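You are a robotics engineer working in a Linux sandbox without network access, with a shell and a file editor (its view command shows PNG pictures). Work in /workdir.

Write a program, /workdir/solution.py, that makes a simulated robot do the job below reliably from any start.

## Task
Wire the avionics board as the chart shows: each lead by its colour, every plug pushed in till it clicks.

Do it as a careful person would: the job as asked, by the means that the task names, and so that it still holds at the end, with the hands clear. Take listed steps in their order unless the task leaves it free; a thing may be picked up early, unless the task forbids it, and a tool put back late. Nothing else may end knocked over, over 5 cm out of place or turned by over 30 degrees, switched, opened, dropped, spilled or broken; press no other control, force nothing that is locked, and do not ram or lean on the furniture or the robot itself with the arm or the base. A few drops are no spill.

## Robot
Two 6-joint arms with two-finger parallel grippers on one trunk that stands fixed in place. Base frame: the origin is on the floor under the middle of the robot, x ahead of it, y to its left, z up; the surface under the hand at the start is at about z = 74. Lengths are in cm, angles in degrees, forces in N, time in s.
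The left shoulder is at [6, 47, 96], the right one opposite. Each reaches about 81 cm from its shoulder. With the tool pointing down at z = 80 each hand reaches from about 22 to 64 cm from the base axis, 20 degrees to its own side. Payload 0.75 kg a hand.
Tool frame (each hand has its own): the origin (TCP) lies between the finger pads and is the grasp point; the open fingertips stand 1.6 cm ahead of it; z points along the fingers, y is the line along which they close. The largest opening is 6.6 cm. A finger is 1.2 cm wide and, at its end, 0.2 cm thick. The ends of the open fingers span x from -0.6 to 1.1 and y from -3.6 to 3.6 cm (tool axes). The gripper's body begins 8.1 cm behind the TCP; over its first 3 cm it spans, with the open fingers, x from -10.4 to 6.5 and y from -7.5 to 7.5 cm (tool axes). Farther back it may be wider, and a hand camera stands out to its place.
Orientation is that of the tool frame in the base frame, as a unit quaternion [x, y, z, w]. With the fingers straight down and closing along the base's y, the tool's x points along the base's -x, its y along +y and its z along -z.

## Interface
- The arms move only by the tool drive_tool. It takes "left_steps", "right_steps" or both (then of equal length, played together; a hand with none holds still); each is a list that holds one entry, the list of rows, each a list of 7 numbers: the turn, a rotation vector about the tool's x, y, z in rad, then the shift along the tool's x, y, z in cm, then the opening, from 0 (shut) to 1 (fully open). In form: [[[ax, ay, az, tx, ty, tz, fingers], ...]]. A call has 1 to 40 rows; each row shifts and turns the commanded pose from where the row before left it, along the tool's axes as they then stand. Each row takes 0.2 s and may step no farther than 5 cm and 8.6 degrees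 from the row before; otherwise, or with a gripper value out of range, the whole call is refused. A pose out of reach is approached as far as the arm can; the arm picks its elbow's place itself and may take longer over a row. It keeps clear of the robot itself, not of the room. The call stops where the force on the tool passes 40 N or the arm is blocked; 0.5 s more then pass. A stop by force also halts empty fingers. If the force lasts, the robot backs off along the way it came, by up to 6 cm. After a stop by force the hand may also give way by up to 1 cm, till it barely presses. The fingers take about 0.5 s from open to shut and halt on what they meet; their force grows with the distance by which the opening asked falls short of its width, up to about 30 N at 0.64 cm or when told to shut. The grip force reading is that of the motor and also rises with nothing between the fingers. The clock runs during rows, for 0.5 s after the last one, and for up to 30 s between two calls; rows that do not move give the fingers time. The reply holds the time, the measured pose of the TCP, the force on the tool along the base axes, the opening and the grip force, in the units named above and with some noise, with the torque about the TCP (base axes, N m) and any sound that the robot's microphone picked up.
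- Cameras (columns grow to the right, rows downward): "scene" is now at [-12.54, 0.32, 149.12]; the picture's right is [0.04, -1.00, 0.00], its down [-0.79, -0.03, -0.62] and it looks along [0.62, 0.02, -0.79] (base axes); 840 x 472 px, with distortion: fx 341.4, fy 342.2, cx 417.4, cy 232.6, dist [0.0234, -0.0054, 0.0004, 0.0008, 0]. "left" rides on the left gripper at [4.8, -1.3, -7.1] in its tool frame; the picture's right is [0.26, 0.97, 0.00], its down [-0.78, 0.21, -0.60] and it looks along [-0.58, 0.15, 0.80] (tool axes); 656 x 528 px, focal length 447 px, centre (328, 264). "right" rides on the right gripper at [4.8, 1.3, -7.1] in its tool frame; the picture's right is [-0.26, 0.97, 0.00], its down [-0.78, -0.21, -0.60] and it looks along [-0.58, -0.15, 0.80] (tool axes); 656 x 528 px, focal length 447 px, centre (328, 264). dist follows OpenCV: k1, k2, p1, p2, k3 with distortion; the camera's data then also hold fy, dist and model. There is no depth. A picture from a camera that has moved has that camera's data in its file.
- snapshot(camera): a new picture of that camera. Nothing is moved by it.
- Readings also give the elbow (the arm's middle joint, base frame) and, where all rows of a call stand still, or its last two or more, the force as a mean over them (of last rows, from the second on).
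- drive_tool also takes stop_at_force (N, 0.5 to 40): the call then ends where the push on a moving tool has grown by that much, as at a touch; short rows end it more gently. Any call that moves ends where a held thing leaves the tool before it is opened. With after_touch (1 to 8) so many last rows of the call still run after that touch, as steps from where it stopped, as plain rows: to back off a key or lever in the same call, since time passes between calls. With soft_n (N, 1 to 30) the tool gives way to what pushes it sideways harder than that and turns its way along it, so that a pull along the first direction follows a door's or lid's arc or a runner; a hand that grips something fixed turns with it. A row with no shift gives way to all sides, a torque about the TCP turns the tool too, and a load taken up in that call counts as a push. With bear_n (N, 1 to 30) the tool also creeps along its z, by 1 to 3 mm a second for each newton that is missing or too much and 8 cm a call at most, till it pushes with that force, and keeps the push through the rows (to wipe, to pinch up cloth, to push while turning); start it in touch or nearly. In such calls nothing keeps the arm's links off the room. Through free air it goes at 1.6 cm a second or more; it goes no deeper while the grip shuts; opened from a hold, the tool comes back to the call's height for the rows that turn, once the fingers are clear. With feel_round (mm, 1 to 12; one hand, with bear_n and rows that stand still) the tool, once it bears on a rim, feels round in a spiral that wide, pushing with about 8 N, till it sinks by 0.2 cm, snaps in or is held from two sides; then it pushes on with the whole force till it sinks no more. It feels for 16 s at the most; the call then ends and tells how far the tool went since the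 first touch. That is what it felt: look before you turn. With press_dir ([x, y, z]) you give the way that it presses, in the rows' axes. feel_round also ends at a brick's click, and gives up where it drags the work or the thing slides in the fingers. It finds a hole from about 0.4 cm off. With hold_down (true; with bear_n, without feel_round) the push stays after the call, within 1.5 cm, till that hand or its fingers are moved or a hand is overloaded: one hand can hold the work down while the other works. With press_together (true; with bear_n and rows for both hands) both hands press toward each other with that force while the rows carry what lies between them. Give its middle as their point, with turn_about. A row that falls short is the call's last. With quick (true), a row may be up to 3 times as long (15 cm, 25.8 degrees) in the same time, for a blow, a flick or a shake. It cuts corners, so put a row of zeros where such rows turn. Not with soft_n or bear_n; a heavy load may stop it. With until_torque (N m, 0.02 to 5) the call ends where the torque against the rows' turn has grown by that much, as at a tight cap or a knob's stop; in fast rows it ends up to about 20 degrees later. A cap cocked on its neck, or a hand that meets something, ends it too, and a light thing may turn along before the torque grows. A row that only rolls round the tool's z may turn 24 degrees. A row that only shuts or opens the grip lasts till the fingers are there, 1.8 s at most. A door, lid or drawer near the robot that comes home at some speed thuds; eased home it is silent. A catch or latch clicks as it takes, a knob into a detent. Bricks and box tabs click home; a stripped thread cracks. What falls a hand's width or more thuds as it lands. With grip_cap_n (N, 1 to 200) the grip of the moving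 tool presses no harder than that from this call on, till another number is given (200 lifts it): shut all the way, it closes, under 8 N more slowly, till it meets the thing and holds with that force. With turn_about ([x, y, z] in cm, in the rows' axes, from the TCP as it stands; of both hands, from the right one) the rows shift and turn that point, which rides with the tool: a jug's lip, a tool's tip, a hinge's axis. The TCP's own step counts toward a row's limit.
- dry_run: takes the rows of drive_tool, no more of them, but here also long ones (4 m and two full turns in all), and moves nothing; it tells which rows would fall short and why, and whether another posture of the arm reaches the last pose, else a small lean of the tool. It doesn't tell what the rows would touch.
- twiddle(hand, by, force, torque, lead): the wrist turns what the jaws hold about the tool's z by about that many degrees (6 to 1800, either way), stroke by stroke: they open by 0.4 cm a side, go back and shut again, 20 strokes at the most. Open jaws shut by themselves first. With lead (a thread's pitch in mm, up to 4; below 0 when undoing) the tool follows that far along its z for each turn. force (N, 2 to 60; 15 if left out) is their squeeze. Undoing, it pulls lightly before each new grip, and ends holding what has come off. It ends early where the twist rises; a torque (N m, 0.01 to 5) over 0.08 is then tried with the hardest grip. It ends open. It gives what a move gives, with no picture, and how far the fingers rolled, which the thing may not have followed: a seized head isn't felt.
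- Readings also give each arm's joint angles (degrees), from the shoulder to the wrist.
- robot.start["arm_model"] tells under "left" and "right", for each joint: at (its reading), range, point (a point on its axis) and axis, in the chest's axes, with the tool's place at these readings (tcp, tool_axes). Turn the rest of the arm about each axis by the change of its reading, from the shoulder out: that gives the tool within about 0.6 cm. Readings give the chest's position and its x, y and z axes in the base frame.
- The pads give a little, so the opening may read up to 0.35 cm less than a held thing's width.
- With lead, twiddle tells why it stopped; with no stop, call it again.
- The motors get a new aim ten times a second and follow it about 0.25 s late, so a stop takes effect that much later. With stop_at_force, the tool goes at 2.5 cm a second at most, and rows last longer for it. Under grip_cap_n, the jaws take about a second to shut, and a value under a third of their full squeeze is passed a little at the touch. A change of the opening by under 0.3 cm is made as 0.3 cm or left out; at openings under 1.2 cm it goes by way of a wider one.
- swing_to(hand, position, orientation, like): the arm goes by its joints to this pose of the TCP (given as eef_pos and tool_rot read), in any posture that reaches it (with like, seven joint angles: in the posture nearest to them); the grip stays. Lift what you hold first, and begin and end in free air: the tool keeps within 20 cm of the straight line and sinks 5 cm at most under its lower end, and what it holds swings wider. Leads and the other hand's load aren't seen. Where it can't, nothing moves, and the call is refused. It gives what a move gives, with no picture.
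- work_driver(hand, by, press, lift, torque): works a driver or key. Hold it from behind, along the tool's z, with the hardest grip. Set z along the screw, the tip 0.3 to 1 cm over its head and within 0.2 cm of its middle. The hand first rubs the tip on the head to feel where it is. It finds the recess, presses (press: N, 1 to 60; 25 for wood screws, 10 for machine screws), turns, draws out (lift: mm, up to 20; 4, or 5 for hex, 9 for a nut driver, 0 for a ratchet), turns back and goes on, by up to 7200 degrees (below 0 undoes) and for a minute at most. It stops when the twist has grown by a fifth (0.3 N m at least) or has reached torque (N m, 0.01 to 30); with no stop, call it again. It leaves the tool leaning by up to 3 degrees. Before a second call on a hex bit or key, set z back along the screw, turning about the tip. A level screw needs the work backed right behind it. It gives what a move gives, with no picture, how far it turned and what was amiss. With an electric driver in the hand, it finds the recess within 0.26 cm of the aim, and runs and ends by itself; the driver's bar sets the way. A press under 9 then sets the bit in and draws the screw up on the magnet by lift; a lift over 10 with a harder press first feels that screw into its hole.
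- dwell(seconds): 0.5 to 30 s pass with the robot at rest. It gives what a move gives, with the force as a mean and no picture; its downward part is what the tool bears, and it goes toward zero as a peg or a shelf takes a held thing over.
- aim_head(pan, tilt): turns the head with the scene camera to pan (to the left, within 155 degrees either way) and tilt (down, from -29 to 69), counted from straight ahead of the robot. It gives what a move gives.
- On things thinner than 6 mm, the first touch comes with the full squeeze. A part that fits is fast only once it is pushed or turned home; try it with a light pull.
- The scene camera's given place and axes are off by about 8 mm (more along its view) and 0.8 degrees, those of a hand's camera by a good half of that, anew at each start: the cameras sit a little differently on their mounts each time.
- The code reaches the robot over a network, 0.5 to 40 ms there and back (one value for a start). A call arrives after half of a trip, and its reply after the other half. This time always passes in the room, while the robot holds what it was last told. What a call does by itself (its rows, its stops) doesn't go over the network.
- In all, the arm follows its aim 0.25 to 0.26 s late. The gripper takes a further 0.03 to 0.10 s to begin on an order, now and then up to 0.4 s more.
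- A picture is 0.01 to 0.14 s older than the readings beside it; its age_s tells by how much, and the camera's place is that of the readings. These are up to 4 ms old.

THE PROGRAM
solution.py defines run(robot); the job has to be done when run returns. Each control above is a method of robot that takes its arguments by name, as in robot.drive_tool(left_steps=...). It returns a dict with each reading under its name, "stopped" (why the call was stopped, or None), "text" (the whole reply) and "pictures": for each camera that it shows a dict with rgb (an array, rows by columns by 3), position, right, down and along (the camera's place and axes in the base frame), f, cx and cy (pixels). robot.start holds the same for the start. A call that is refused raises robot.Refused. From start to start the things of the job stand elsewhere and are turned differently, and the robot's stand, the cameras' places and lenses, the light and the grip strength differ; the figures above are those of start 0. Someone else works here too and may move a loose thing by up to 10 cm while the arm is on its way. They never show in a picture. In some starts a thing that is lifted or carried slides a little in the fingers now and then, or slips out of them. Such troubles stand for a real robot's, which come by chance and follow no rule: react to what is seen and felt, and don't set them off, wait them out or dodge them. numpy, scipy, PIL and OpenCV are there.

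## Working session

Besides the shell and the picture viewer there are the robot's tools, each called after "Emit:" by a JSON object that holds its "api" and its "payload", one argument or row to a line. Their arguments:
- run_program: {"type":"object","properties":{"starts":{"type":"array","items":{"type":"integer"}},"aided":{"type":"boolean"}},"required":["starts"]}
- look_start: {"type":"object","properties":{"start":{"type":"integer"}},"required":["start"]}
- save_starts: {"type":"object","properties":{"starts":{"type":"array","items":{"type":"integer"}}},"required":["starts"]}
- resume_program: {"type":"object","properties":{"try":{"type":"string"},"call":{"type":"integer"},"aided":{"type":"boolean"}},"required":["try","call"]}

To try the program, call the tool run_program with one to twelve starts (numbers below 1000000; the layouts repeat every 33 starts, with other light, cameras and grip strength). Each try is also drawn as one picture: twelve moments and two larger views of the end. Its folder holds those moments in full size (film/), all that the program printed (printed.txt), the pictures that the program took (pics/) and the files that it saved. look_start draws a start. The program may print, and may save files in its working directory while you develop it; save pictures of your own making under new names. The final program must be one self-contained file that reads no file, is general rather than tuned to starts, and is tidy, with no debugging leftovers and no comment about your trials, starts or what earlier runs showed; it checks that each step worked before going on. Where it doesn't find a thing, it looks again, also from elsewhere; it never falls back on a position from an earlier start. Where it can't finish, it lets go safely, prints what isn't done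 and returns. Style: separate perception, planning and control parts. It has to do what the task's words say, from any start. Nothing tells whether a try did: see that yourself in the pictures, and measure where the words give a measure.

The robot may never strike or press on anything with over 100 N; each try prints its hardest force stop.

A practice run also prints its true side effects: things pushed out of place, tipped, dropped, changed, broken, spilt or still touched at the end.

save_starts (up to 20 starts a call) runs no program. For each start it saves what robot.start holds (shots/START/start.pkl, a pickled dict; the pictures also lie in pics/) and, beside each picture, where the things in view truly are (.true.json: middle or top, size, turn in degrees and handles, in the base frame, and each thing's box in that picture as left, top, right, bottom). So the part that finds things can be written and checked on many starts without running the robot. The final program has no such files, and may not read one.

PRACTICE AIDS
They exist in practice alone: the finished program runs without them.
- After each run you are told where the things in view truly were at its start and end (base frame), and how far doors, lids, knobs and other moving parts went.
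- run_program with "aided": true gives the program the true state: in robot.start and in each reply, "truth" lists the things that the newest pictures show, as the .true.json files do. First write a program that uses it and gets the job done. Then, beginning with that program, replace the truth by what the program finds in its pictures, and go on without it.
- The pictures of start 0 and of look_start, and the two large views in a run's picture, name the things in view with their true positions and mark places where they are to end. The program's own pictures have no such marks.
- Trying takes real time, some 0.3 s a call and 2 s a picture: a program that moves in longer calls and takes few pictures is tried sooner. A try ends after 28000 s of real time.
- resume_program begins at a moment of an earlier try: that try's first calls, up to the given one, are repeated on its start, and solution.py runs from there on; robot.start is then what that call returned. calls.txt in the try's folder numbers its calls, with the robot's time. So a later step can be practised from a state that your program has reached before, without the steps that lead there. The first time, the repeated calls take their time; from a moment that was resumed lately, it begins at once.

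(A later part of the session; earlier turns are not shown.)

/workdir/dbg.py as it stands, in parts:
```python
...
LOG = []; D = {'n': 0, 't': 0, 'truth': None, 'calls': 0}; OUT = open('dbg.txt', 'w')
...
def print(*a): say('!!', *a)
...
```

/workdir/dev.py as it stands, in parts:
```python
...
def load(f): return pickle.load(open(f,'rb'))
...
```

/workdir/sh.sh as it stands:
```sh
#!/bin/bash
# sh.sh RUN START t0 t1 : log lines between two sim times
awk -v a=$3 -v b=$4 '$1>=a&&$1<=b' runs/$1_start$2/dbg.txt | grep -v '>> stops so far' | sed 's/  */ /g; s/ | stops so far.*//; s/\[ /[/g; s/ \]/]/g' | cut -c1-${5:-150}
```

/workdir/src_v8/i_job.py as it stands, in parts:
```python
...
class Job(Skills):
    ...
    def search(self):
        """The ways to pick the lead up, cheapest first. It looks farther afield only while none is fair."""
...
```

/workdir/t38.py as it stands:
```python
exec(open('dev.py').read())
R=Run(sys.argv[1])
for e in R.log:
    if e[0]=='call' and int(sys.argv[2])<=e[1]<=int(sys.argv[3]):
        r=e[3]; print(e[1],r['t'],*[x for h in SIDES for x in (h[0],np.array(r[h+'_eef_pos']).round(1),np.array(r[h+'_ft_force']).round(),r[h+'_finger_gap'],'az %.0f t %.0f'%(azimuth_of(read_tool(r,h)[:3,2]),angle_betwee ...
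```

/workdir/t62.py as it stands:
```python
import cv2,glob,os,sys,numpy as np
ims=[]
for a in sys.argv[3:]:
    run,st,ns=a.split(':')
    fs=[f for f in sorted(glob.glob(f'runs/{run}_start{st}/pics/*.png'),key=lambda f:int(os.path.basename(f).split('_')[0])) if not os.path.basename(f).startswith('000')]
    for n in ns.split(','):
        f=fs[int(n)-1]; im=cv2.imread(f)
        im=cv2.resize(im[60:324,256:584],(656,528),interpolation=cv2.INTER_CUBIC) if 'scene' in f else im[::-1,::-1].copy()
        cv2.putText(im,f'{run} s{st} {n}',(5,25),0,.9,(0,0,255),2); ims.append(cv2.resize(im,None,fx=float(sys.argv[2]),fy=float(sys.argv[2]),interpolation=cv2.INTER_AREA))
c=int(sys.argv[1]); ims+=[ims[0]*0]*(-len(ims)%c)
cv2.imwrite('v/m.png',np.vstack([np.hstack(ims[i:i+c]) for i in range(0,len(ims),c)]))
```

```bash
cd /workdir && ./sh.sh 025 35 770 800 170; echo; ./sh.sh 025 51 828 856 170; echo; ./sh.sh 025 39 262 310 170
```

```text
 770 c494 settled 2 [0.03 0.03 -0.1] az -100 q [54. 43. 90. 82. 34. -110.]
 772 c495 press [-0. -0. -6.] tip [0.03 -0.12 -0.24] F [-1. -1. 6.] gap 1.04
 773 c496 press [-0. -0. -11.] tip [0.06 -0.15 -0.5] F [-3. 4. 13.] gap 1.04
 774 c497 press [0. 0. -12.] tip [0.06 -0.21 -0.55] F [-3. 6. 17.] gap 1.04
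 775 c498 press [-2. 3. -15.] tip [0.02 -0.34 -0.66] F [-2. 1. 19.] gap 1.04
 776 c499 press [-2. 3. -20.] tip [0.01 -0.32 -0.73] F [-1. 2. 22.] gap 1.04
 778 c500 press [-2. 3. -20.] tip [0.01 -0.32 -0.8] F [-1. 1. 22.] gap 1.04
 779 c501 press [-2. 3. -22.] tip [0.07 -0.33 -1.13] F [1. -2. 21.] gap 1.04
 780 c502 press [-2. 3. -22.] tip [-0.02 -0.17 -1.34] F [-3. 5. 24.] gap 1.04
 781 c503 press [-3. 4. -22.] tip [0.04 -0.16 -1.37] F [-4. 14. 35.] gap 1.04
 782 c504 press [-6. 12. -22.] tip [0.05 -0.21 -1.39] F [0. -1. 26.] gap 1.04
 784 c505 >> stopped in row 3 (left hand): the force on the tool passed its limit at 45 N (the readings are from after the stop); the commanded pose is now the measured o
 784 c505 press [-6. 12. -26.] tip [0.01 -0.18 -1.36] F [-1. 1. 1.] gap 1.04
 784 c505 !! red lead: a push was stopped: stopped in row 3 (left hand): the force on the tool passed its limit at 45 N (the readings are from after the stop); the comman
 785 c506 press [0. 0. 5.] tip [0. -0.18 -1.35] F [3. -6. -4.] gap 1.04
 786 c507 press [0. 0. 10.] tip [0.01 -0.19 -1.32] F [4. -4. -6.] gap 1.04
 788 c508 press [0. 0. 15.] tip [0.05 -0.34 -0.71] F [-2. 4. 1.] gap 1.04
 789 c509 press [0. 0. 18.] tip [0.7 -1.35 2.27] F [3. -4. 0.] gap 1.03
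 792 c513 pic 120 mark 0.94 at [30.43 -6.22 81.13] moved [0.02 0.03 0.64] tilt 2 
 792 c513 hold left True [-0.17 0.01 0.2] slant 52 gap 1.03
 792 c513 pic 120 left sockets 1 shift [-0.03 0.12 -0.06]
 792 c513 !! red lead: the plug has shifted in the fingers
 792 c513 RECOVER red
 792 c513 PLAN red
 792 c513 plan 27.3 left 6 V {'left': 'plug', 'right': 'plug'}
 792 c513 RELEASE_END red left

 828 c513 pic 125 NO black expected [41.23 -15.75 80.49]
 828 c513 hold right False [0.27 -0.01 0.66] slant 48 gap 1.05
 828 c513 pic 125 right sockets 1 shift [0. 0.03 0.01]
 830 c515 pic 126 mark 0.97 at [40.94 -14.82 80.91] moved [-0.03 -0.01 -0.01] tilt 1 
 830 c515 hold right True [0.3 -0.01 0.65] slant 48 gap 1.05
 833 c519 settled 3 [-0.05 0.08 0.03] az 10 q [56. 28. 120. -102. 31. 137.]
 834 c520 press [-0. -0. -6.] tip [0.09 -0. -0.31] F [-2. -1. 6.] gap 1.05
 836 c521 press [-0. -0. -11.] tip [0.13 0. -0.62] F [-4. -3. 13.] gap 1.05
 837 c522 press [0. 0. -12.] tip [0.21 0.01 -0.66] F [-5. -6. 18.] gap 1.05
 838 c523 press [-3. -5. -15.] tip [0.25 0.03 -0.75] F [-2. -1. 19.] gap 1.05
 839 c524 press [-3. -5. -20.] tip [0.28 0.02 -0.88] F [0. 1. 20.] gap 1.05
 840 c525 press [-3. -5. -20.] tip [0.24 0.03 -1.02] F [-2. 0. 21.] gap 1.05
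 841 c526 press [-3. -5. -22.] tip [0.24 0.05 -1.32] F [1. 2. 21.] gap 1.05
 842 c527 press [-3. -5. -22.] tip [0.15 -0.05 -1.42] F [0. -1. 23.] gap 1.05
 844 c528 press [-3. -5. -22.] tip [0.13 -0.05 -1.44] F [-6. -5. 34.] gap 1.05
 845 c529 press [-8. -8. -22.] tip [0.2 0.01 -1.45] F [-3. -2. 30.] gap 1.05
 846 c530 >> stopped in row 3 (right hand): the force on the tool passed its limit at 49 N (the readings are from after the stop); the commanded pose is now the measured 
 846 c530 press [-8. -8. -26.] tip [0.17 -0.01 -1.41] F [2. 1. -3.] gap 1.05
 846 c530 !! black lead: a push was stopped: stopped in row 3 (right hand): the force on the tool passed its limit at 49 N (the readings are from after the stop); the com
 847 c531 press [0. 0. 5.] tip [0.17 -0.02 -1.4] F [2. 3. -9.] gap 1.05
 848 c532 press [0. 0. 10.] tip [0.2 -0.03 -1.35] F [3. 3. -10.] gap 1.05
 850 c533 press [0. 0. 15.] tip [0.63 0.41 -0.08] F [-0. 1. -2.] gap 1.05
 852 c537 pic 127 mark 0.91 at [41.32 -15.7 81.22] moved [0.11 0.03 0.68] tilt 2 
 852 c537 hold right True [-0.28 0.02 0.29] slant 50 gap 1.05
 852 c537 pic 127 right sockets 1 shift [0. -0. 0.]
 852 c537 !! black lead: the plug has shifted in the fingers
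 852 c537 RECOVER black
 852 c537 PLAN black
 852 c537 plan 30.6 right LOGIC V {'right': 'plug', 'left': 'plug'}
 852 c537 RELEASE_END black right

 265 c177 pic 54 mark 0.88 at [40.09 0.74 80.74] moved [-0.06 0.01 0.] tilt 1 
 265 c177 hold right True [0.23 -0. 0.76] slant 51 gap 1.05
 265 c177 pic 54 right sockets 1 shift [0.01 -0.03 0.04]
 267 c179 settled 2 [0.02 -0.01 -0.09] az -10 q [71. 55. 65. -61. 64. 112.]
 268 c180 press [-0. -0. -6.] tip [-0.03 0.05 -0.37] F [-2. -3. 6.] gap 1.05
 270 c181 press [-0. -0. -11.] tip [0. 0.05 -0.88] F [-1. -4. 10.] gap 1.05
 271 c182 >> heard: snap
 271 c182 press [0. 0. -12.] tip [-0.02 0.04 -1.38] F [0. -0. 8.] gap 1.05
 279 c187 PLUG_IN yellow left AILERON
 286 c190 pic 55 mark 0.91 at [45.29 11.16 80.7] moved [0.16 0.1 -0.07] tilt 15 
 286 c190 hold left True [-0.41 0.01 1.38] slant 64 gap 1.05
 286 c190 pic 55 left sockets 1 shift [0.03 0.07 0.07]
 286 c190 !! yellow lead: the plug has shifted in the fingers
 286 c190 RECOVER yellow
 287 c191 UNPLUG yellow CH1 plug
 294 c194 pic 56 mark 0.88 at [40.09 0.82 78.46] moved [0.01 -0. 0.01] tilt 0 
 296 c196 settled 2 [0.07 0.03 -0.09] az -10 q [71. 57. 65. -60. 63. 112.]
 297 c197 closed right 1.05 grip [0.17 -0. 0.8] slant 50 az -10 
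 298 c198 press [0. 0. 5.] tip [-0.01 0.01 -1.37] F [7. 12. -6.] gap 1.05
 299 c199 press [0. 0. 10.] tip [-0. 0.01 -1.34] F [4. 6. -9.] gap 1.05
 301 c200 press [0. 0. 15.] tip [0. 0.02 -1.21] F [3. 8. -9.] gap 1.05
 302 c201 press [0. 0. 18.] tip [0.05 0.04 -1.21] F [3. 13. -6.] gap 1.05
 303 c202 >> heard: pop
 303 c202 press [0. 0. 18.] tip [0.51 0.73 1.59] F [-0. -1. -2.] gap 1.05
 306 c206 pic 57 mark 0.86 at [40.39 1.42 85.61] moved [0.02 -0.01 -0.05] tilt 2 
 306 c206 hold right True [0.19 -0. 0.85] slant 50 gap 1.05
 306 c206 PLAN yellow
 306 c206 plan 25.5 right CH1 {'right': 'plug', 'left': 'plug'}
 306 c206 RELEASE_END yellow left
```

```bash
cd /workdir && grep -n "^JACK\|^BARREL\|^USB\|CORD_WIDTH =" src/b_models.py; ./sh.sh 025 35 755 770 120; python t62.py 3 0.7 025:35:118,119,120 025:51:125,126,127
```

```text
67:JACK, BARREL, USB = Plug(1.2, 1.2, 0.35, 0.35, 1.4), Plug(1.2, 1.2, 0.55, 0.55, 1.0), Plug(1.0, 1.7, 0.45, 1.22, 0.9)
 756 c482 pic 115 mark 0.98 at [35.24 -8.68 91.8] moved [0.82 -0.19 -0.02] tilt 5 
 756 c482 TAKE_HANGING red left plug
 758 c485 pic 116 mark 0.99 at [35.26 -8.57 91.86] moved [0.03 0.11 0.06] tilt 6 
 760 c487 pic 117 mark 0.99 at [35.26 -8.59 91.91] moved [-0.01 -0.02 0.05] tilt 5 
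 761 c488 closed left 1.04 grip [0.17 -0.01 0.85] slant 51 az -94 
 761 c489 pic 118 mark 0.98 at [35.45 -8.44 91.91] moved [0.03 0.26 0.01] tilt 6 
 761 c489 hold left True [0.31 -0. 0.63] slant 51 gap 1.04
 761 c489 PLAN red
 761 c489 plan 1.6 left 6 V {'left': 'plug', 'right': 'plug'}
 761 c489 PLUG_IN red left 6 V
 768 c492 pic 119 mark 0.97 at [30.26 -6.33 80.51] moved [-0. 0. 0.] tilt 0 
 768 c492 hold left True [0.31 -0. 0.63] slant 51 gap 1.04
 768 c492 pic 119 left sockets 1 shift [-0. -0.02 0.02]
 770 c494 settled 2 [0.03 0.03 -0.1] az -100 q [54. 43. 90. 82. 34. -110.]
```

View /workdir/v/m.png

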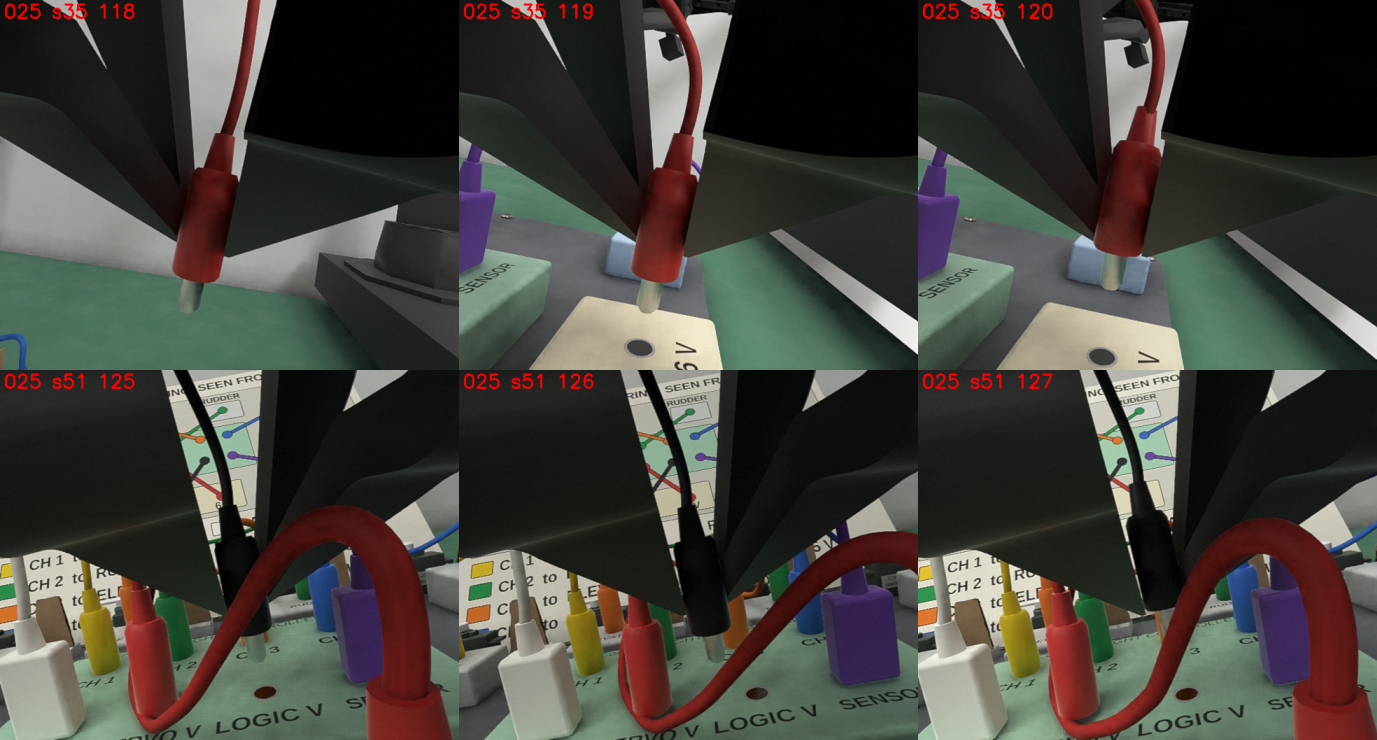

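```bash
cd /workdir && cat > t71.py <<'E'
"""pushes by plug kind: grip, squeeze, the steps"""
import sys, glob, pickle, re, numpy as np
kinds=sys.argv[1].split(',')
rows=[]
for run in sys.argv[2:]:
    for d in sorted(glob.glob(f'runs/{run}_start*')):
        try: LOG,_=pickle.load(open(d+'/log.pkl','rb'))
        except Exception: continue
        calls={e[1]:e[3] for e in LOG if e[0]=='call'}
        cur=None
        for l in open(d+'/dbg.txt'):
            l=re.sub(r'\s+',' ',l).replace('[ ','[').replace(' ]',']')
            m=re.search(r'c(\d+) PLUG_IN (\w+) (\w+) (.*) ',l)
            if m:
                cur=dict(d=d[5:],col=m[2],side=m[3],sock=m[4],steps=[],grip=None,az=None,click=None,done=False) 
                if m[2] in kinds: rows.append(cur)
            if not cur or cur['done']: continue
            m=re.search(r'hold \w+ True \[(.*?)\] slant (\d+)',l)
            if m and not cur['steps']: cur['grip']=np.array(m[1].split(),float)
            m=re.search(r'settled.* az (-?\d+)',l)
            if m: cur['az']=int(m[1])
            if 'snap' in l and cur['click'] is None: cur['click']=len(cur['steps'])
            m=re.search(r'c(\d+) press \[(.*?)\] tip \[(.*?)\] F \[(.*?)\]',l)
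            if m:
                f=np.array(m[2].split(),float)
                if f[2]>0: cur['done']=True; continue
                cur['steps'].append((-f[2],np.array(m[3].split(),float),np.array(m[4].split(),float))); cur['sq']=calls[int(m[1])][cur['side']+'_grasp_force']
            if 'RESULT' in l: cur['done']=True
rows=[r for r in rows if r['steps'] and r['grip'] is not None]
import collections
print(collections.Counter((r['steps'][r['click']][0] if r['click'] is not None else None) for r in rows))
key=lambda r:-(r['click'] if r['click'] is not None else 99)
for r in sorted(rows,key=key)[:int(__import__('os').environ.get('N',16))]:
    print(r['d'][1:].replace('start',''),r['side'][0],r['sock'],r['az'],r['grip'][[0,2]],'sq',r['sq'],'|',' '.join('%s%.0f:%.2f/%.0f(%.0f)'%('*'*(k==r['click']),s[0],-s[1][2],s[2][2],np.linalg.norm(s[2][:2])) for k,s in enumerate(r['steps'][:8])))
g=np.array([[*r['grip'][[0,2]],r['sq']] for r in rows]); print(len(rows),np.percentile(g,[0,10,50,90,100],axis=0).T.round(2))
E
python t71.py red,black 018 019 025
```

```text
Counter({np.float64(15.0): 70, np.float64(12.0): 42, np.float64(20.0): 13, None: 5, np.float64(22.0): 4})
18_4 r LOGIC V -29 [0.44 0.91] sq 26.4 | 6:0.18/7(4) 11:0.20/15(5) 12:0.20/16(4) 15:0.21/18(4) 20:0.22/22(5) 20:0.22/22(1) 22:0.89/14(6)
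19_32 r 5 V -19 [0.4  0.79] sq 26.0 | 6:0.20/9(4) 11:0.22/18(9) 12:0.22/18(5) 15:0.26/20(7) 20:0.68/23(2)
25_35 l 6 V -100 [0.31 0.63] sq 32.8 | 6:0.24/6(1) 11:0.50/13(5) 12:0.55/17(7) 15:0.66/19(2) 20:0.73/22(2) 20:0.80/22(1) 22:1.13/21(2) 22:1.34/24(6)
25_37 r LOGIC V 11 [0.23 1.01] sq 30.6 | 6:0.16/8(5) 11:0.17/12(5)
25_51 r LOGIC V 10 [0.3  0.65] sq 28.0 | 6:0.31/6(2) 11:0.62/13(5) 12:0.66/18(8) 15:0.75/19(2) 20:0.88/20(1) 20:1.02/21(2) 22:1.32/21(2) 22:1.42/23(1)
25_39 l 6 V -101 [0.43 1.64] sq 33.1 | 6:0.09/10(6) 11:0.10/15(8) 6:0.08/10(7) 11:0.09/15(6) 6:0.21/7(4) 11:0.36/14(1) 12:0.54/12(3) 15:0.66/16(3)
19_28 l 6 V -90 [0.33 0.77] sq 33.3 | 6:0.28/7(4) 11:0.57/14(10) 12:0.71/17(8) 15:0.73/21(3) 20:0.77/24(0) 20:0.81/24(2) 22:1.23/23(2) *22:1.51/5(2)
18_0 r SERVO V -10 [0.06 1.28] sq 30.3 | 6:0.37/9(8) 11:0.83/15(10) 12:0.85/19(9) 15:0.86/23(8) 20:0.88/28(4) 20:0.88/29(5) *22:1.45/25(10)
18_29 r SERVO V -10 [-0.08  1.24] sq 29.9 | 6:0.27/6(4) 11:0.52/12(4) 12:0.61/14(9) 15:0.89/17(1) 20:0.90/23(2) 20:0.90/23(3) *22:0.97/24(3)
25_51 r SERVO V 0 [-0.12  1.08] sq 28.1 | 6:0.31/6(2) 11:0.52/10(1) 12:0.65/15(4) 15:0.85/14(2) 20:0.89/24(4) 20:0.89/24(4) *22:0.96/26(4)
18_24 r SERVO V 0 [0.11 1.31] sq 22.8 | 6:0.23/5(1) 11:0.52/11(4) 12:0.57/16(8) 15:0.65/18(4) 20:0.70/21(1) *20:1.11/17(4)
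19_22 r SERVO V 1 [0.12 1.27] sq 32.8 | 6:0.30/6(2) 11:0.56/12(4) 12:0.61/13(4) 15:0.88/16(1) 20:0.90/24(8) *20:0.90/25(2) 22:0.93/30(2)
25_33 r SERVO V -10 [0.01 1.08] sq 28.0 | 6:0.40/8(5) 11:0.65/14(6) 12:0.90/17(7) 15:0.92/21(6) 20:0.92/25(4) *20:0.95/26(4)
25_37 r SERVO V 31 [0.04 1.33] sq 31.4 | 6:0.22/8(2) 11:0.61/10(1) 12:0.71/15(4) 15:0.80/23(12) 20:0.81/27(3) *20:1.18/18(7)
19_13 l 6 V -100 [0.27 0.87] sq 22.2 | 6:0.20/4(2) 11:0.41/7(1) 12:0.49/10(1) 15:0.64/14(2) *20:1.02/19(2)
19_3 r SERVO V 1 [-0.02  1.44] sq 33.0 | 6:0.30/4(1) 11:0.48/8(1) 12:0.53/10(0) 15:0.66/14(1) *20:1.07/16(2)
134 [[-0.49 -0.08  0.14  0.38  0.51]
 [ 0.6   0.73  0.97  1.28  1.64]
 [21.9  24.29 29.9  33.2  33.6 ]]
```

```bash
cd /workdir && cat > t72.py <<'E'
"""hanging grips: expected vs measured"""
import sys, glob, re, numpy as np, collections
np.set_printoptions(precision=2, suppress=True)
R=collections.defaultdict(list)
for run in sys.argv[1:]:
    for d in sorted(glob.glob(f'runs/{run}_start*')):
        st=None
        for l in open(d+'/dbg.txt'):
            l=re.sub(r'\s+',' ',l).replace('[ ','[').replace(' ]',']')
            m=re.search(r'TAKE_HANGING (\w+) (\w+) (\w+)',l)
            if m: st=[('usb' if m[1] in('white','purple') else 'round')+' '+m[3]]; continue
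            if 'TAKE_FROM' in l or '!!' in l: st=None
            m=re.search(r'closed \w+ \S+ grip \[(.*?)\]',l)
            if m and st: st.append(np.array(m[1].split(),float))
            m=re.search(r'hold \w+ True \[(.*?)\] slant (\d+)',l)
            if m and st and len(st)==2: R[st[0]].append([*st[1][[0,2]],*np.array(m[1].split(),float)[[0,2]],int(m[2])]); st=None
for k,v in R.items(): print(k,len(v)); print(np.percentile(v,[0,3,10,50,90,97,100],axis=0).T)
E
python t72.py 018 019 025; N=10 python t71.py orange,green,yellow,blue 019 025;  N=6 python t71.py white,purple 019 025
```

```text
round plug 219
[[-0.1  -0.01  0.06  0.19  0.3   0.34  0.37]
 [ 0.66  0.72  0.75  0.85  0.96  1.01  1.07]
 [-0.1   0.02  0.08  0.24  0.38  0.42  0.47]
 [ 0.59  0.65  0.7   0.82  0.95  0.99  1.08]
 [45.   46.54 48.   50.   51.   52.   53.  ]]
round cord 24
[[-0.19 -0.18  0.06  0.17  0.26  0.33  0.34]
 [ 0.77  0.79  0.83  0.9   0.93  0.98  1.07]
 [-0.14 -0.13 -0.11 -0.01  0.09  0.12  0.16]
 [ 1.04  1.07  1.1   1.21  1.27  1.3   1.36]
 [49.   49.   49.3  50.   51.   51.31 52.  ]]
usb across 57
[[-0.06  0.03  0.06  0.19  0.31  0.34  0.39]
 [ 0.71  0.73  0.77  0.88  0.95  1.02  1.07]
 [-0.82 -0.34  0.01  0.21  0.34  0.37  0.43]
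 [ 0.6   0.63  0.7   0.83  0.99  1.27  1.45]
 [48.   48.   48.6  50.   51.4  52.   54.  ]]
usb cord 26
[[-0.32 -0.27 -0.08  0.18  0.28  0.36  0.47]
 [ 0.77  0.77  0.79  0.87  0.95  0.99  1.  ]
 [-0.21 -0.2  -0.18 -0.07  0.01  0.04  0.09]
 [ 1.1   1.16  1.22  1.32  1.45  1.47  1.51]
 [49.   49.75 50.   51.   53.   57.75 69.  ]]
usb plug 17
[[ 0.05  0.07  0.1   0.2   0.28  0.3   0.3 ]
 [ 0.73  0.73  0.74  0.82  0.97  1.01  1.02]
 [ 0.09  0.09  0.11  0.23  0.38  0.44  0.45]
 [ 0.65  0.65  0.7   0.84  0.91  0.98  0.99]
 [48.   48.48 49.   51.   51.4  52.   52.  ]]
Counter({np.float64(15.0): 139, np.float64(12.0): 26, np.float64(20.0): 13, None: 8, np.float64(22.0): 6})
19_16 r CH3 -20 [0.3  0.73] sq 25.9 | 6:0.14/7(6) 11:0.18/14(6)
19_26 l CH2 -79 [0.01 0.86] sq 28.9 | 6:0.11/10(7) 11:0.13/16(10)
19_30 r ELEVATOR 1 [0.41 0.82] sq 24.3 | 6:0.10/10(8) 11:0.13/15(6)
19_31 r FLAP -9 [0.42 0.65] sq 33.0 | 6:0.13/6(4) 11:0.16/14(3)
19_5 l ELEVATOR -10 [0.03 1.35] sq 33.0 | 6:0.08/8(7) 11:0.09/13(2) 6:0.10/11(2) 11:0.10/14(8)
19_5 l AILERON 0 [0.07 1.2 ] sq 33.2 | 6:0.07/8(4) 11:0.08/16(4)
25_34 r RUDDER 10 [-0.07  1.31] sq 33.0 | 6:0.08/9(4) 11:0.11/17(10)
25_59 r CH3 -29 [0.14 0.96] sq 27.1 | 6:0.10/9(4) 11:0.14/17(7)
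25_34 l AILERON 1 [-0.01  1.22] sq 33.1 | 6:0.36/6(1) 11:0.73/12(2) 12:0.84/17(8) 15:0.89/20(5) 20:0.92/24(5) 20:0.93/24(2) 22:0.96/25(2) *22:1.46/23(6)
25_35 l AILERON -10 [0.36 1.81] sq 33.2 | 6:0.06/6(1) 11:0.44/9(0) 12:0.70/11(0) 15:0.74/14(1) 20:0.85/19(0) 20:0.88/19(2) 22:0.90/21(1) *22:1.46/15(6)
192 [[-0.14 -0.06  0.15  0.36  0.47]
 [ 0.64  0.76  0.99  1.28  1.86]
 [21.6  24.2  28.55 33.19 33.7 ]]
Counter({np.float64(15.0): 54, np.float64(12.0): 23, np.float64(20.0): 13, None: 8})
19_26 r TILT SENSOR 1 [0.02 1.35] sq 29.5 | 6:0.11/14(9) 11:0.12/18(8)
19_3 r SENSOR 0 [-0.02  1.43] sq 33.0 | 6:0.14/9(8) 11:0.14/18(11)
19_30 r SENSOR 1 [-0.12  1.23] sq 24.1 | 6:0.10/14(9) 11:0.10/20(11)
19_32 r RADIO 90 [0.44 0.95] sq 26.2 | 6:0.10/10(8) 11:0.12/18(13)
19_32 l RECEIVER 1 [-0.08  1.47] sq 26.4 | 6:0.06/10(5) 11:0.07/14(6) 6:0.08/10(8) 11:0.09/14(6) 6:0.09/8(4) 11:0.10/17(9) 6:0.05/12(9) 11:0.10/14(2)
19_5 r SENSOR 90 [0.25 0.66] sq 33.4 | 6:0.13/9(7) 11:0.14/16(8)
98 [[-0.8  -0.15  0.08  0.33  0.52]
 [ 0.56  0.72  0.97  1.38  1.55]
 [21.5  24.17 28.65 33.13 33.5 ]]
```

```bash
cd /workdir && ./sh.sh 025 39 225 265 130 | grep -v press; ./sh.sh 025 39 700 900 150 | grep -v "settled"
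```

```text
 225 c152 pic 46 mark 1.00 at [46.31 25.14 74.55] moved [-0.08 0.15 -0.01] tilt 88 
 225 c152 clear grip (0.35, 0.65, 0.25) 0.34 0.25
 227 c154 pic 47 mark 0.99 at [46.32 25.13 74.55] moved [0.01 -0.01 -0.] tilt 87 
 230 c158 closed left 1.03 grip [-0.43 -0. 1.17] slant 50 az 8 
 232 c160 pic 48 mark 0.98 at [46.5 25.26 80.8] moved [0.07 0.02 0.09] tilt 89 
 232 c160 hold left True [-0.32 -0.01 1.14] slant 49 gap 1.03
 232 c160 PLAN yellow
 232 c160 plan 0.9 right CH1 {'right': 'plug', 'left': 'plug'}
 232 c160 PASS_LOOSE_PLUG yellow left
 248 c164 pic 49 mark 0.94 at [34.03 -3.12 90.81] moved [-0.13 -0.9 -0.7] tilt 4 
 249 c166 pic 50 mark 0.96 at [34.01 -3.17 90.83] moved [-0.14 -0.95 -0.67] tilt 3 
 249 c166 TAKE_HANGING yellow right plug
 252 c169 pic 51 mark 0.94 at [34.05 -3.23 90.86] moved [0.04 -0.06 0.03] tilt 4 
 253 c171 pic 52 mark 0.97 at [34.05 -3.27 90.9] moved [-0. -0.04 0.04] tilt 4 
 254 c172 closed right 1.05 grip [0.17 -0.02 0.8] slant 51 az 105 
 254 c173 pic 53 mark 0.89 at [34.26 -3.21 90.92] moved [0.02 -0.01 -0.02] tilt 4 
 254 c173 hold right True [0.2 -0.02 0.8] slant 51 gap 1.05
 254 c173 PLAN yellow
 254 c173 plan 1.7 right CH1 {'right': 'plug', 'left': 'plug'}
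 254 c173 PLUG_IN yellow right CH1
 265 c177 pic 54 mark 0.88 at [40.09 0.74 80.74] moved [-0.06 0.01 0.] tilt 1 
 265 c177 hold right True [0.23 -0. 0.76] slant 51 gap 1.05
 265 c177 pic 54 right sockets 1 shift [0.01 -0.03 0.04]
 701 c450 pic 115 mark 0.97 at [34.04 -8.19 91.78] moved [0.28 0.74 -0.22] tilt 4 
 702 c452 pic 116 mark 0.98 at [33.99 -8.17 91.75] moved [0.23 0.76 -0.25] tilt 4 
 702 c452 TAKE_HANGING red left plug
 705 c455 pic 117 mark 0.99 at [34.06 -8.03 91.81] moved [0.07 0.14 0.06] tilt 4 
 707 c457 pic 118 mark 0.98 at [34.06 -7.97 91.84] moved [-0. 0.06 0.03] tilt 4 
 708 c458 closed left 1.05 grip [0.17 -0. 0.75] slant 49 az -106 
 708 c459 pic 119 mark 0.96 at [34.07 -7.95 91.85] moved [0.01 0.04 -0.04] tilt 4 
 708 c459 hold left True [0.23 0. 0.74] slant 49 gap 1.05
 708 c459 PLAN red
 708 c459 plan 1.5 left 6 V {'left': 'plug', 'right': 'plug'}
 708 c459 PLUG_IN red left 6 V
 716 c462 pic 120 mark 0.96 at [29.87 -6.63 80.47] moved [0. -0.01 0.] tilt 0 
 716 c462 hold left True [0.22 0.01 0.75] slant 49 gap 1.05
 716 c462 pic 120 left sockets 1 shift [0.02 -0.04 0.05]
 718 c464 press [-0. -0. -6.] tip [0. -0.03 -0.19] F [-3. 2. 9.] gap 1.05
 719 c465 press [-0. -0. -11.] tip [0.03 -0.14 -0.52] F [1. -3. 9.] gap 1.05
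 720 c466 press [0. 0. -12.] tip [0.03 -0.16 -0.69] F [-2. 4. 16.] gap 1.05
 722 c467 >> heard: snap
 722 c467 press [-0. 0. -15.] tip [0.01 -0.17 -1.08] F [-2. 3. 16.] gap 1.05
 730 c472 PLUG_IN red right SERVO V
 736 c474 >> stopped in row 3 (right hand): the held thing left the tool; the commanded pose is now the measured one
 736 c474 !! red lead: a move was stopped: stopped in row 3 (right hand): the held thing left the tool; the commanded pose is now the measured one
 736 c474 RECOVER red
 743 c479 UNPLUG red 6 V plug
 748 c482 pic 121 mark 0.91 at [29.7 -6.73 78.38] moved [0. -0.1 -0.07] tilt 0 
 753 c487 closed left 1.05 grip [0.32 0.01 0.83] slant 50 az -100 
 754 c488 press [0. 0. 5.] tip [0.03 -0.08 -1.04] F [2. -5. -4.] gap 1.05
 755 c489 press [0. 0. 10.] tip [0.05 -0.08 -1.02] F [2. -4. -7.] gap 1.05
 756 c490 press [0. 0. 15.] tip [0.05 -0.11 -0.97] F [2. -1. -8.] gap 1.05
 757 c491 press [0. 0. 18.] tip [0.09 -0.19 -0.96] F [2. -0. -4.] gap 1.05
 758 c492 >> heard: pop
 758 c492 press [0. 0. 18.] tip [0.3 -1.06 1.51] F [-0. -0. -3.] gap 1.05
 762 c496 pic 122 mark 0.98 at [30.19 -7.51 84.98] moved [-0. -0.04 0.] tilt 2 
 762 c496 hold left True [0.29 0.01 0.86] slant 50 gap 1.05
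 762 c496 PLAN red
 762 c496 plan 1.0 right SERVO V {'right': 'plug', 'left': 'plug'}
 762 c496 PASS_LOOSE_PLUG red left
 775 c500 pic 123 NO red expected [33.96 -2.2 92.49]
 777 c502 pic 124 NO red expected [33.96 -2.2 92.49]
 782 c504 pic 125 NO red expected [33.96 -2.2 92.49]
 784 c506 pic 126 NO red expected [33.96 -2.2 92.49]
 784 c506 !! red lead: the hanging plug is not to be seen
 784 c506 RECOVER red
 791 c508 PLAN red
 791 c508 plan 2.6 right SERVO V {'right': 'plug', 'left': 'plug'}
 791 c508 PASS_LOOSE_PLUG red left
 800 c511 pic 127 NO red expected [33.98 -2.02 92.19]
 802 c513 pic 128 NO red expected [33.98 -2.02 92.19]
 807 c515 pic 129 NO red expected [33.98 -2.02 92.19]
 809 c517 pic 130 NO red expected [33.98 -2.02 92.19]
 809 c517 !! red lead: the hanging plug is not to be seen
 809 c517 RECOVER red
 816 c519 PLAN red
 816 c519 plan 4.7 left 6 V {'left': 'plug', 'right': 'plug'}
 816 c519 PASS_LOOSE_PLUG red left
 826 c522 pic 131 NO red expected [34.09 5.07 92.44]
 828 c524 pic 132 mark 0.87 at [30.53 6.92 94.62] moved [-3.56 1.86 2.18] tilt 56 
 833 c526 pic 133 NO red expected [34.09 5.07 92.44]
 838 c528 pic 134 NO red expected [34.09 5.07 92.44]
 840 c530 pic 135 NO red expected [34.09 5.07 92.44]
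 840 c530 !! red lead: the hanging plug is not to be seen
 840 c530 RECOVER red
 848 c532 PLAN red
 848 c532 plan 4.2 right SERVO V {'right': 'plug', 'left': 'plug'}
 848 c532 PASS_LOOSE_PLUG red left
 857 c535 pic 136 NO red expected [30.18 -1.96 91.62]
 860 c537 pic 137 NO red expected [30.18 -1.96 91.62]
 865 c539 pic 138 mark 0.93 at [31.85 3.36 94.39] moved [1.67 5.32 2.77] tilt 39 
 868 c541 pic 139 mark 0.90 at [31.81 3.52 94.21] moved [1.64 5.48 2.59] tilt 39 
 868 c541 TAKE_HANGING red right plug
 873 c544 pic 140 mark 0.97 at [31.71 4.07 93.76] moved [-0.11 0.55 -0.45] tilt 41 
 874 c546 pic 141 mark 0.98 at [31.69 4.02 93.77] moved [-0.13 0.5 -0.44] tilt 41 
 877 c548 pic 142 mark 0.95 at [31.82 3.93 93.79] moved [0.14 -0.09 0.02] tilt 41 
 877 c548 !! red lead: the hanging plug is not where it can be taken
 877 c548 RECOVER red
 884 c551 PLAN red
 884 c551 plan 5.1 right SERVO V {'right': 'plug', 'left': 'plug'}
 884 c551 LAY_DOWN red
```

```bash
cd /workdir && ./sh.sh 025 39 884 1040 130 | grep -v "settled\|press" | head -50; python t62.py 4 0.55 025:39:122,123,125,128,132,134,139,141
```

```text
 884 c551 PLAN red
 884 c551 plan 5.1 right SERVO V {'right': 'plug', 'left': 'plug'}
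 884 c551 LAY_DOWN red
 903 c559 pic 143 lying ([51.6, 19.1], 44, 0.93, 0.16) ([39.0, 23.3], 148, 0.88, 0.13)
 913 c565 TAKE_FROM_TABLE red left
 917 c567 pic 147 mark 0.80 at [38.25 22.37 75.] moved [-0.7 -0.88 0.46] tilt 83 
 917 c567 clear grip (-0.6, 0.35, 0.25) 0.12 0.03
 919 c569 pic 148 mark 0.88 at [38.17 22.42 75.15] moved [-0.08 0.05 0.15] tilt 72 
 924 c574 closed left 1.03 grip [0.54 0. 1.41] slant 90 az 175 
 926 c576 pic 149 mark 0.90 at [37.99 22.41 80.83] moved [0.07 -0.12 -0.28] tilt 66 
 926 c576 hold left True [0.42 0.01 1.6] slant 65 gap 1.03
 926 c576 PLAN red
 926 c576 plan 2.4 right SERVO V {'right': 'plug', 'left': 'plug'}
 926 c576 PASS_LOOSE_PLUG red left
 942 c580 pic 150 NO red expected [34. -2.13 92.27]
 944 c582 pic 151 mark 0.99 at [31.43 -0.06 95.71] moved [-2.57 2.07 3.44] tilt 44 
 950 c584 pic 152 mark 0.95 at [31.11 1.64 95.72] moved [-2.89 3.77 3.46] tilt 38 
 954 c586 pic 153 mark 0.97 at [31.39 0.11 95.7] moved [-2.6 2.23 3.44] tilt 43 
 960 c588 pic 154 mark 0.95 at [31.51 -0.37 95.7] moved [-2.48 1.76 3.44] tilt 45 
 960 c588 TAKE_HANGING red right plug
 965 c591 pic 155 mark 0.97 at [31.15 1.58 95.77] moved [-0.36 1.95 0.07] tilt 38 
 967 c593 pic 156 mark 0.94 at [31.09 1.61 95.77] moved [-0.42 1.98 0.07] tilt 37 
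 968 c595 pic 157 mark 0.96 at [31.19 1.46 95.85] moved [0.1 -0.14 0.08] tilt 38 
 972 c599 closed right 1.05 grip [0.2 0.01 0.88] slant 50 az 93 
 972 c600 pic 158 mark 0.86 at [30.96 1.51 95.86] moved [0.05 0.02 -0.13] tilt 38 
 972 c600 hold right True [0.34 -0.03 0.91] slant 50 gap 1.05
 972 c600 PLAN red
 972 c600 plan 3.3 right SERVO V {'right': 'plug', 'left': 'plug'}
 972 c600 PLUG_IN red right SERVO V
 980 c603 pic 159 mark 0.87 at [36.28 -2.33 80.5] moved [0.03 0.04 -0.01] tilt 1 
 980 c603 hold right True [0.32 -0.03 0.95] slant 51 gap 1.05
 980 c603 pic 159 right sockets 1 shift [0.02 0.02 0.03]
 988 c611 >> heard: snap
 996 c616 PLUG_IN red left 6 V
 1004 c619 pic 160 NO red expected [29.63 -6.44 80.14]
 1004 c619 hold left False [0.42 0.01 1.6] slant 65 gap 1.05
 1004 c619 pic 160 left sockets 1 shift [0.04 -0.02 0.03]
 1007 c621 pic 161 NO red expected [30.61 -6.65 80.79]
 1007 c621 hold left False [0.42 0.01 1.6] slant 65 gap 1.05
 1009 c623 pic 162 NO red expected [28.63 -6.52 81.17]
 1009 c623 hold left False [0.42 0.01 1.6] slant 65 gap 1.05
 1011 c625 pic 163 mark 0.83 at [29.78 -6.44 84.19] moved [0.01 -0.04 -0.03] tilt 1 
 1011 c625 hold left True [0.43 0.01 1.64] slant 66 gap 1.05
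 1032 c646 >> heard: snap
```

View /workdir/v/m.png

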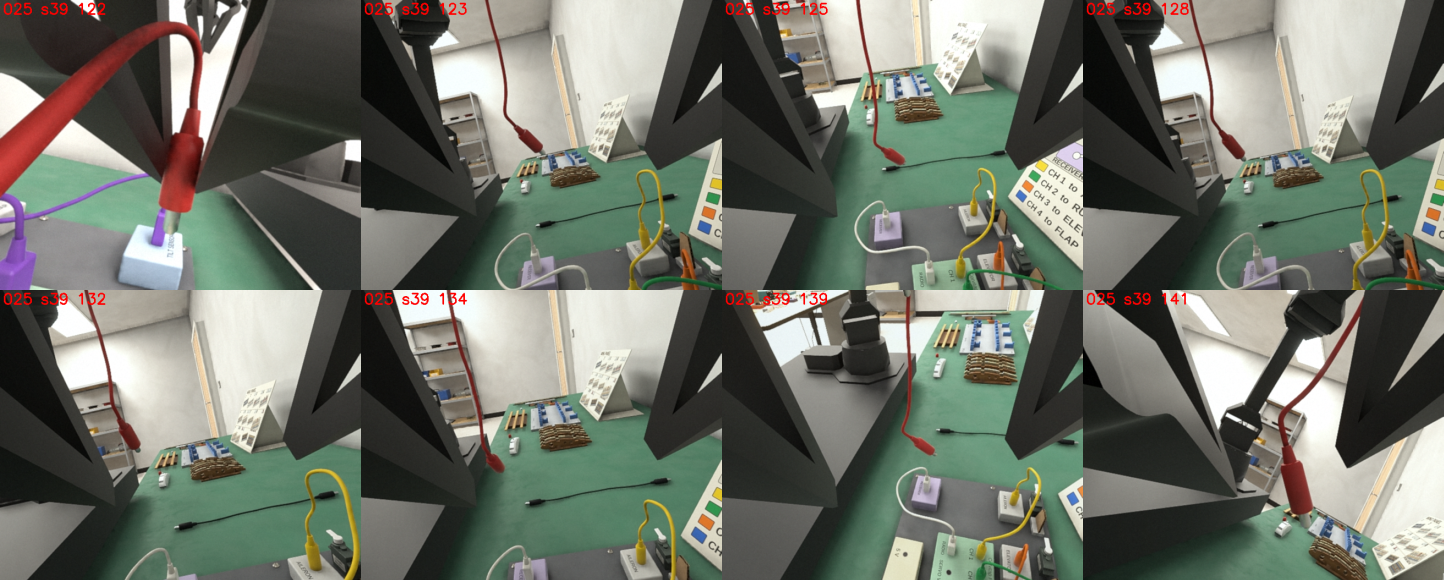

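```bash
cd /workdir && python t38.py 025_start39 468 479; for s in "35 520 640" "52 540 620" "53 570 640"; do set -- $s; echo == $1; ./sh.sh 025 $1 $2 $3 120 | grep -v "settled\|press\|sockets\|hold " | sed -n '/PASS_LOOSE_PLUG purple left/,$p' | head -24; done
```

```text
468 722.7 l [29.4 -6.6 79. ] [-1. -1.  1.] 1.05 az -101 t 48 r [ 35.5 -17.7  89.3] [ 0. -0.  0.] 1.05 az 81 t 47
469 723.6 l [29.4 -6.6 79. ] [-1. -0.  0.] 2.05 az -101 t 48 r [ 35.5 -17.7  89.2] [-0. -1.  1.] 1.05 az 81 t 46
470 724.8 l [29.9 -3.9 82.7] [ 3. -4. -3.] 2.05 az -101 t 48 r [ 35.5 -17.8  89.2] [ 1. -1.  1.] 1.05 az 81 t 46
471 726.0 l [30.6 -0.6 88.9] [ 3. -3. -2.] 2.05 az -101 t 48 r [ 35.5 -17.8  89.2] [-0.  1.  2.] 1.05 az 81 t 46
472 730.1 l [ 30.1  36.2 100.3] [ 3. -1.  1.] 2.05 az 20 t 2 r [ 35.4 -17.8  89.2] [-0.  1.  1.] 1.05 az 81 t 46
473 734.9 l [ 30.   36.3 100.3] [ 2. -0. -0.] 2.05 az 29 t 2 r [34.8 -1.9 86.7] [0. 0. 1.] 1.05 az 32 t 48
474 736.2 l [ 30.   36.3 100.3] [ 2. -1.  0.] 2.05 az 29 t 2 r [35.  -2.  81.6] [0. 1. 2.] 0.0 az 32 t 49
475 736.9 l [ 30.   36.3 100.3] [-1. -0. -1.] 2.05 az 29 t 2 r [35.  -2.  81.6] [-0.  1. -0.] 0.0 az 32 t 49
476 737.9 l [ 30.   36.3 100.3] [ 1.  1. -1.] 2.05 az 29 t 2 r [35.  -2.  81.5] [-0. -1.  0.] 2.0 az 32 t 48
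477 739.0 l [ 30.   36.3 100.3] [1. 0. 0.] 2.05 az 29 t 2 r [32.8 -3.2 85.6] [ 2.  5. -3.] 2.0 az 32 t 49
478 740.2 l [ 30.   36.3 100.3] [-0. -1.  0.] 2.05 az 29 t 2 r [29.9 -5.  91.8] [ 2.  4. -2.] 2.0 az 32 t 49
479 743.0 l [ 30.   36.3 100.3] [-1. -0.  0.] 2.05 az 29 t 2 r [ 30.4 -36.2 100.1] [ 0. -0. -3.] 2.0 az -35 t 2
== 35
 622 c406 PASS_LOOSE_PLUG purple left
 628 c409 pic 97 mark 1.00 at [33.67 2.74 92.73] moved [-1.01 -2.46 0.43] tilt 12 roll -87
 633 c411 pic 98 mark 0.98 at [33.59 3.08 92.64] moved [-1.08 -2.12 0.33] tilt 15 roll 91
== 52
 560 c372 PASS_LOOSE_PLUG purple left
 560 c372 meet from anchor [-9. -1. 6.] taker az 80 holder az -100 rel -76
 567 c375 pic 95 mark 0.83 at [31.49 -17.89 85.66] moved [-0.29 1.1 0.05] tilt 5 roll 38
 575 c377 pic 96 mark 0.85 at [31.52 -17.96 85.63] moved [-0.26 1.04 0.01] tilt 5 roll 38
 575 c377 TAKE_HANGING purple right across
 580 c380 pic 97 mark 0.94 at [31.44 -17.96 85.76] moved [-0.08 -0.01 0.14] tilt 5 roll -1
 581 c382 pic 98 mark 0.96 at [31.39 -18.13 85.79] moved [-0.05 -0.17 0.02] tilt 5 roll -19
 581 c382 !! purple lead: the hanging plug is not where it can be taken
 581 c382 RECOVER purple
 589 c385 PASS_LOOSE_PLUG purple left
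 589 c385 meet from anchor [-9. -1. 6.] taker az 102 holder az -40 rel -99
 600 c388 pic 99 mark 0.86 at [31.68 -18.07 85.9] moved [-0.63 0.95 0.06] tilt 4 roll 58
 603 c390 pic 100 mark 0.86 at [31.69 -17.98 85.89] moved [-0.62 1.04 0.05] tilt 4 roll 58
 603 c390 TAKE_HANGING purple right across
 608 c393 pic 101 mark 0.99 at [31.74 -18.17 86.21] moved [0.05 -0.19 0.32] tilt 4 roll -0
 609 c395 pic 102 mark 0.99 at [31.61 -18.2 86.24] moved [-0.14 -0.03 0.03] tilt 4 roll -19
 614 c398 closed right 0.89 grip [0.15 -0.01 0.92] slant 50 az 151 across
 614 c399 pic 103 mark 0.92 at [31.78 -18.12 86.36] moved [0.14 -0.07 0.02] tilt 6 roll 0
== 53
 579 c391 PASS_LOOSE_PLUG purple left
 579 c391 meet from anchor [-9. -0. 6.] taker az 80 holder az -100 rel -76
 585 c394 pic 98 mark 0.78 at [31.57 -18.94 85.85] moved [0.05 0.68 0.] tilt 7 roll 35
 592 c396 pic 99 mark 0.81 at [31.56 -18.9 85.74] moved [0.03 0.72 -0.11] tilt 7 roll 34
 592 c396 TAKE_HANGING purple right across
 602 c399 pic 100 mark 0.87 at [31.46 -19.09 85.88] moved [-0.1 -0.19 0.14] tilt 7 roll -2
 604 c401 pic 101 mark 0.85 at [31.28 -19.1 85.88] moved [-0.17 -0.01 -0.] tilt 6 roll -20
 604 c401 !! purple lead: the hanging plug is not where it can be taken
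 604 c401 RECOVER purple
 611 c404 PASS_LOOSE_PLUG purple left
 611 c404 meet from anchor [-5. -1. 8.] taker az 105 holder az -40 rel -99
 622 c407 pic 102 mark 0.88 at [35.12 -19.1 87.72] moved [-0.45 0.82 -0.29] tilt 6 roll 59
 624 c409 pic 103 mark 0.88 at [35.13 -19.1 87.69] moved [-0.44 0.82 -0.32] tilt 6 roll 58
 624 c409 TAKE_HANGING purple right across
 628 c412 pic 104 mark 0.86 at [35.07 -19.25 87.81] moved [-0.06 -0.15 0.11] tilt 7 roll -1
 630 c414 pic 105 mark 0.93 at [34.94 -19.35 87.77] moved [-0.13 -0.1 -0.03] tilt 6 roll -22
 633 c415 closed right 0.9 grip [0.17 -0.05 0.89] slant 50 az 136 across
 633 c416 pic 106 mark 0.80 at [35.02 -19.29 87.74] moved [0.04 -0.01 -0.07] tilt 6 roll -0
 640 c419 PLUG_IN purple right SENSOR
```

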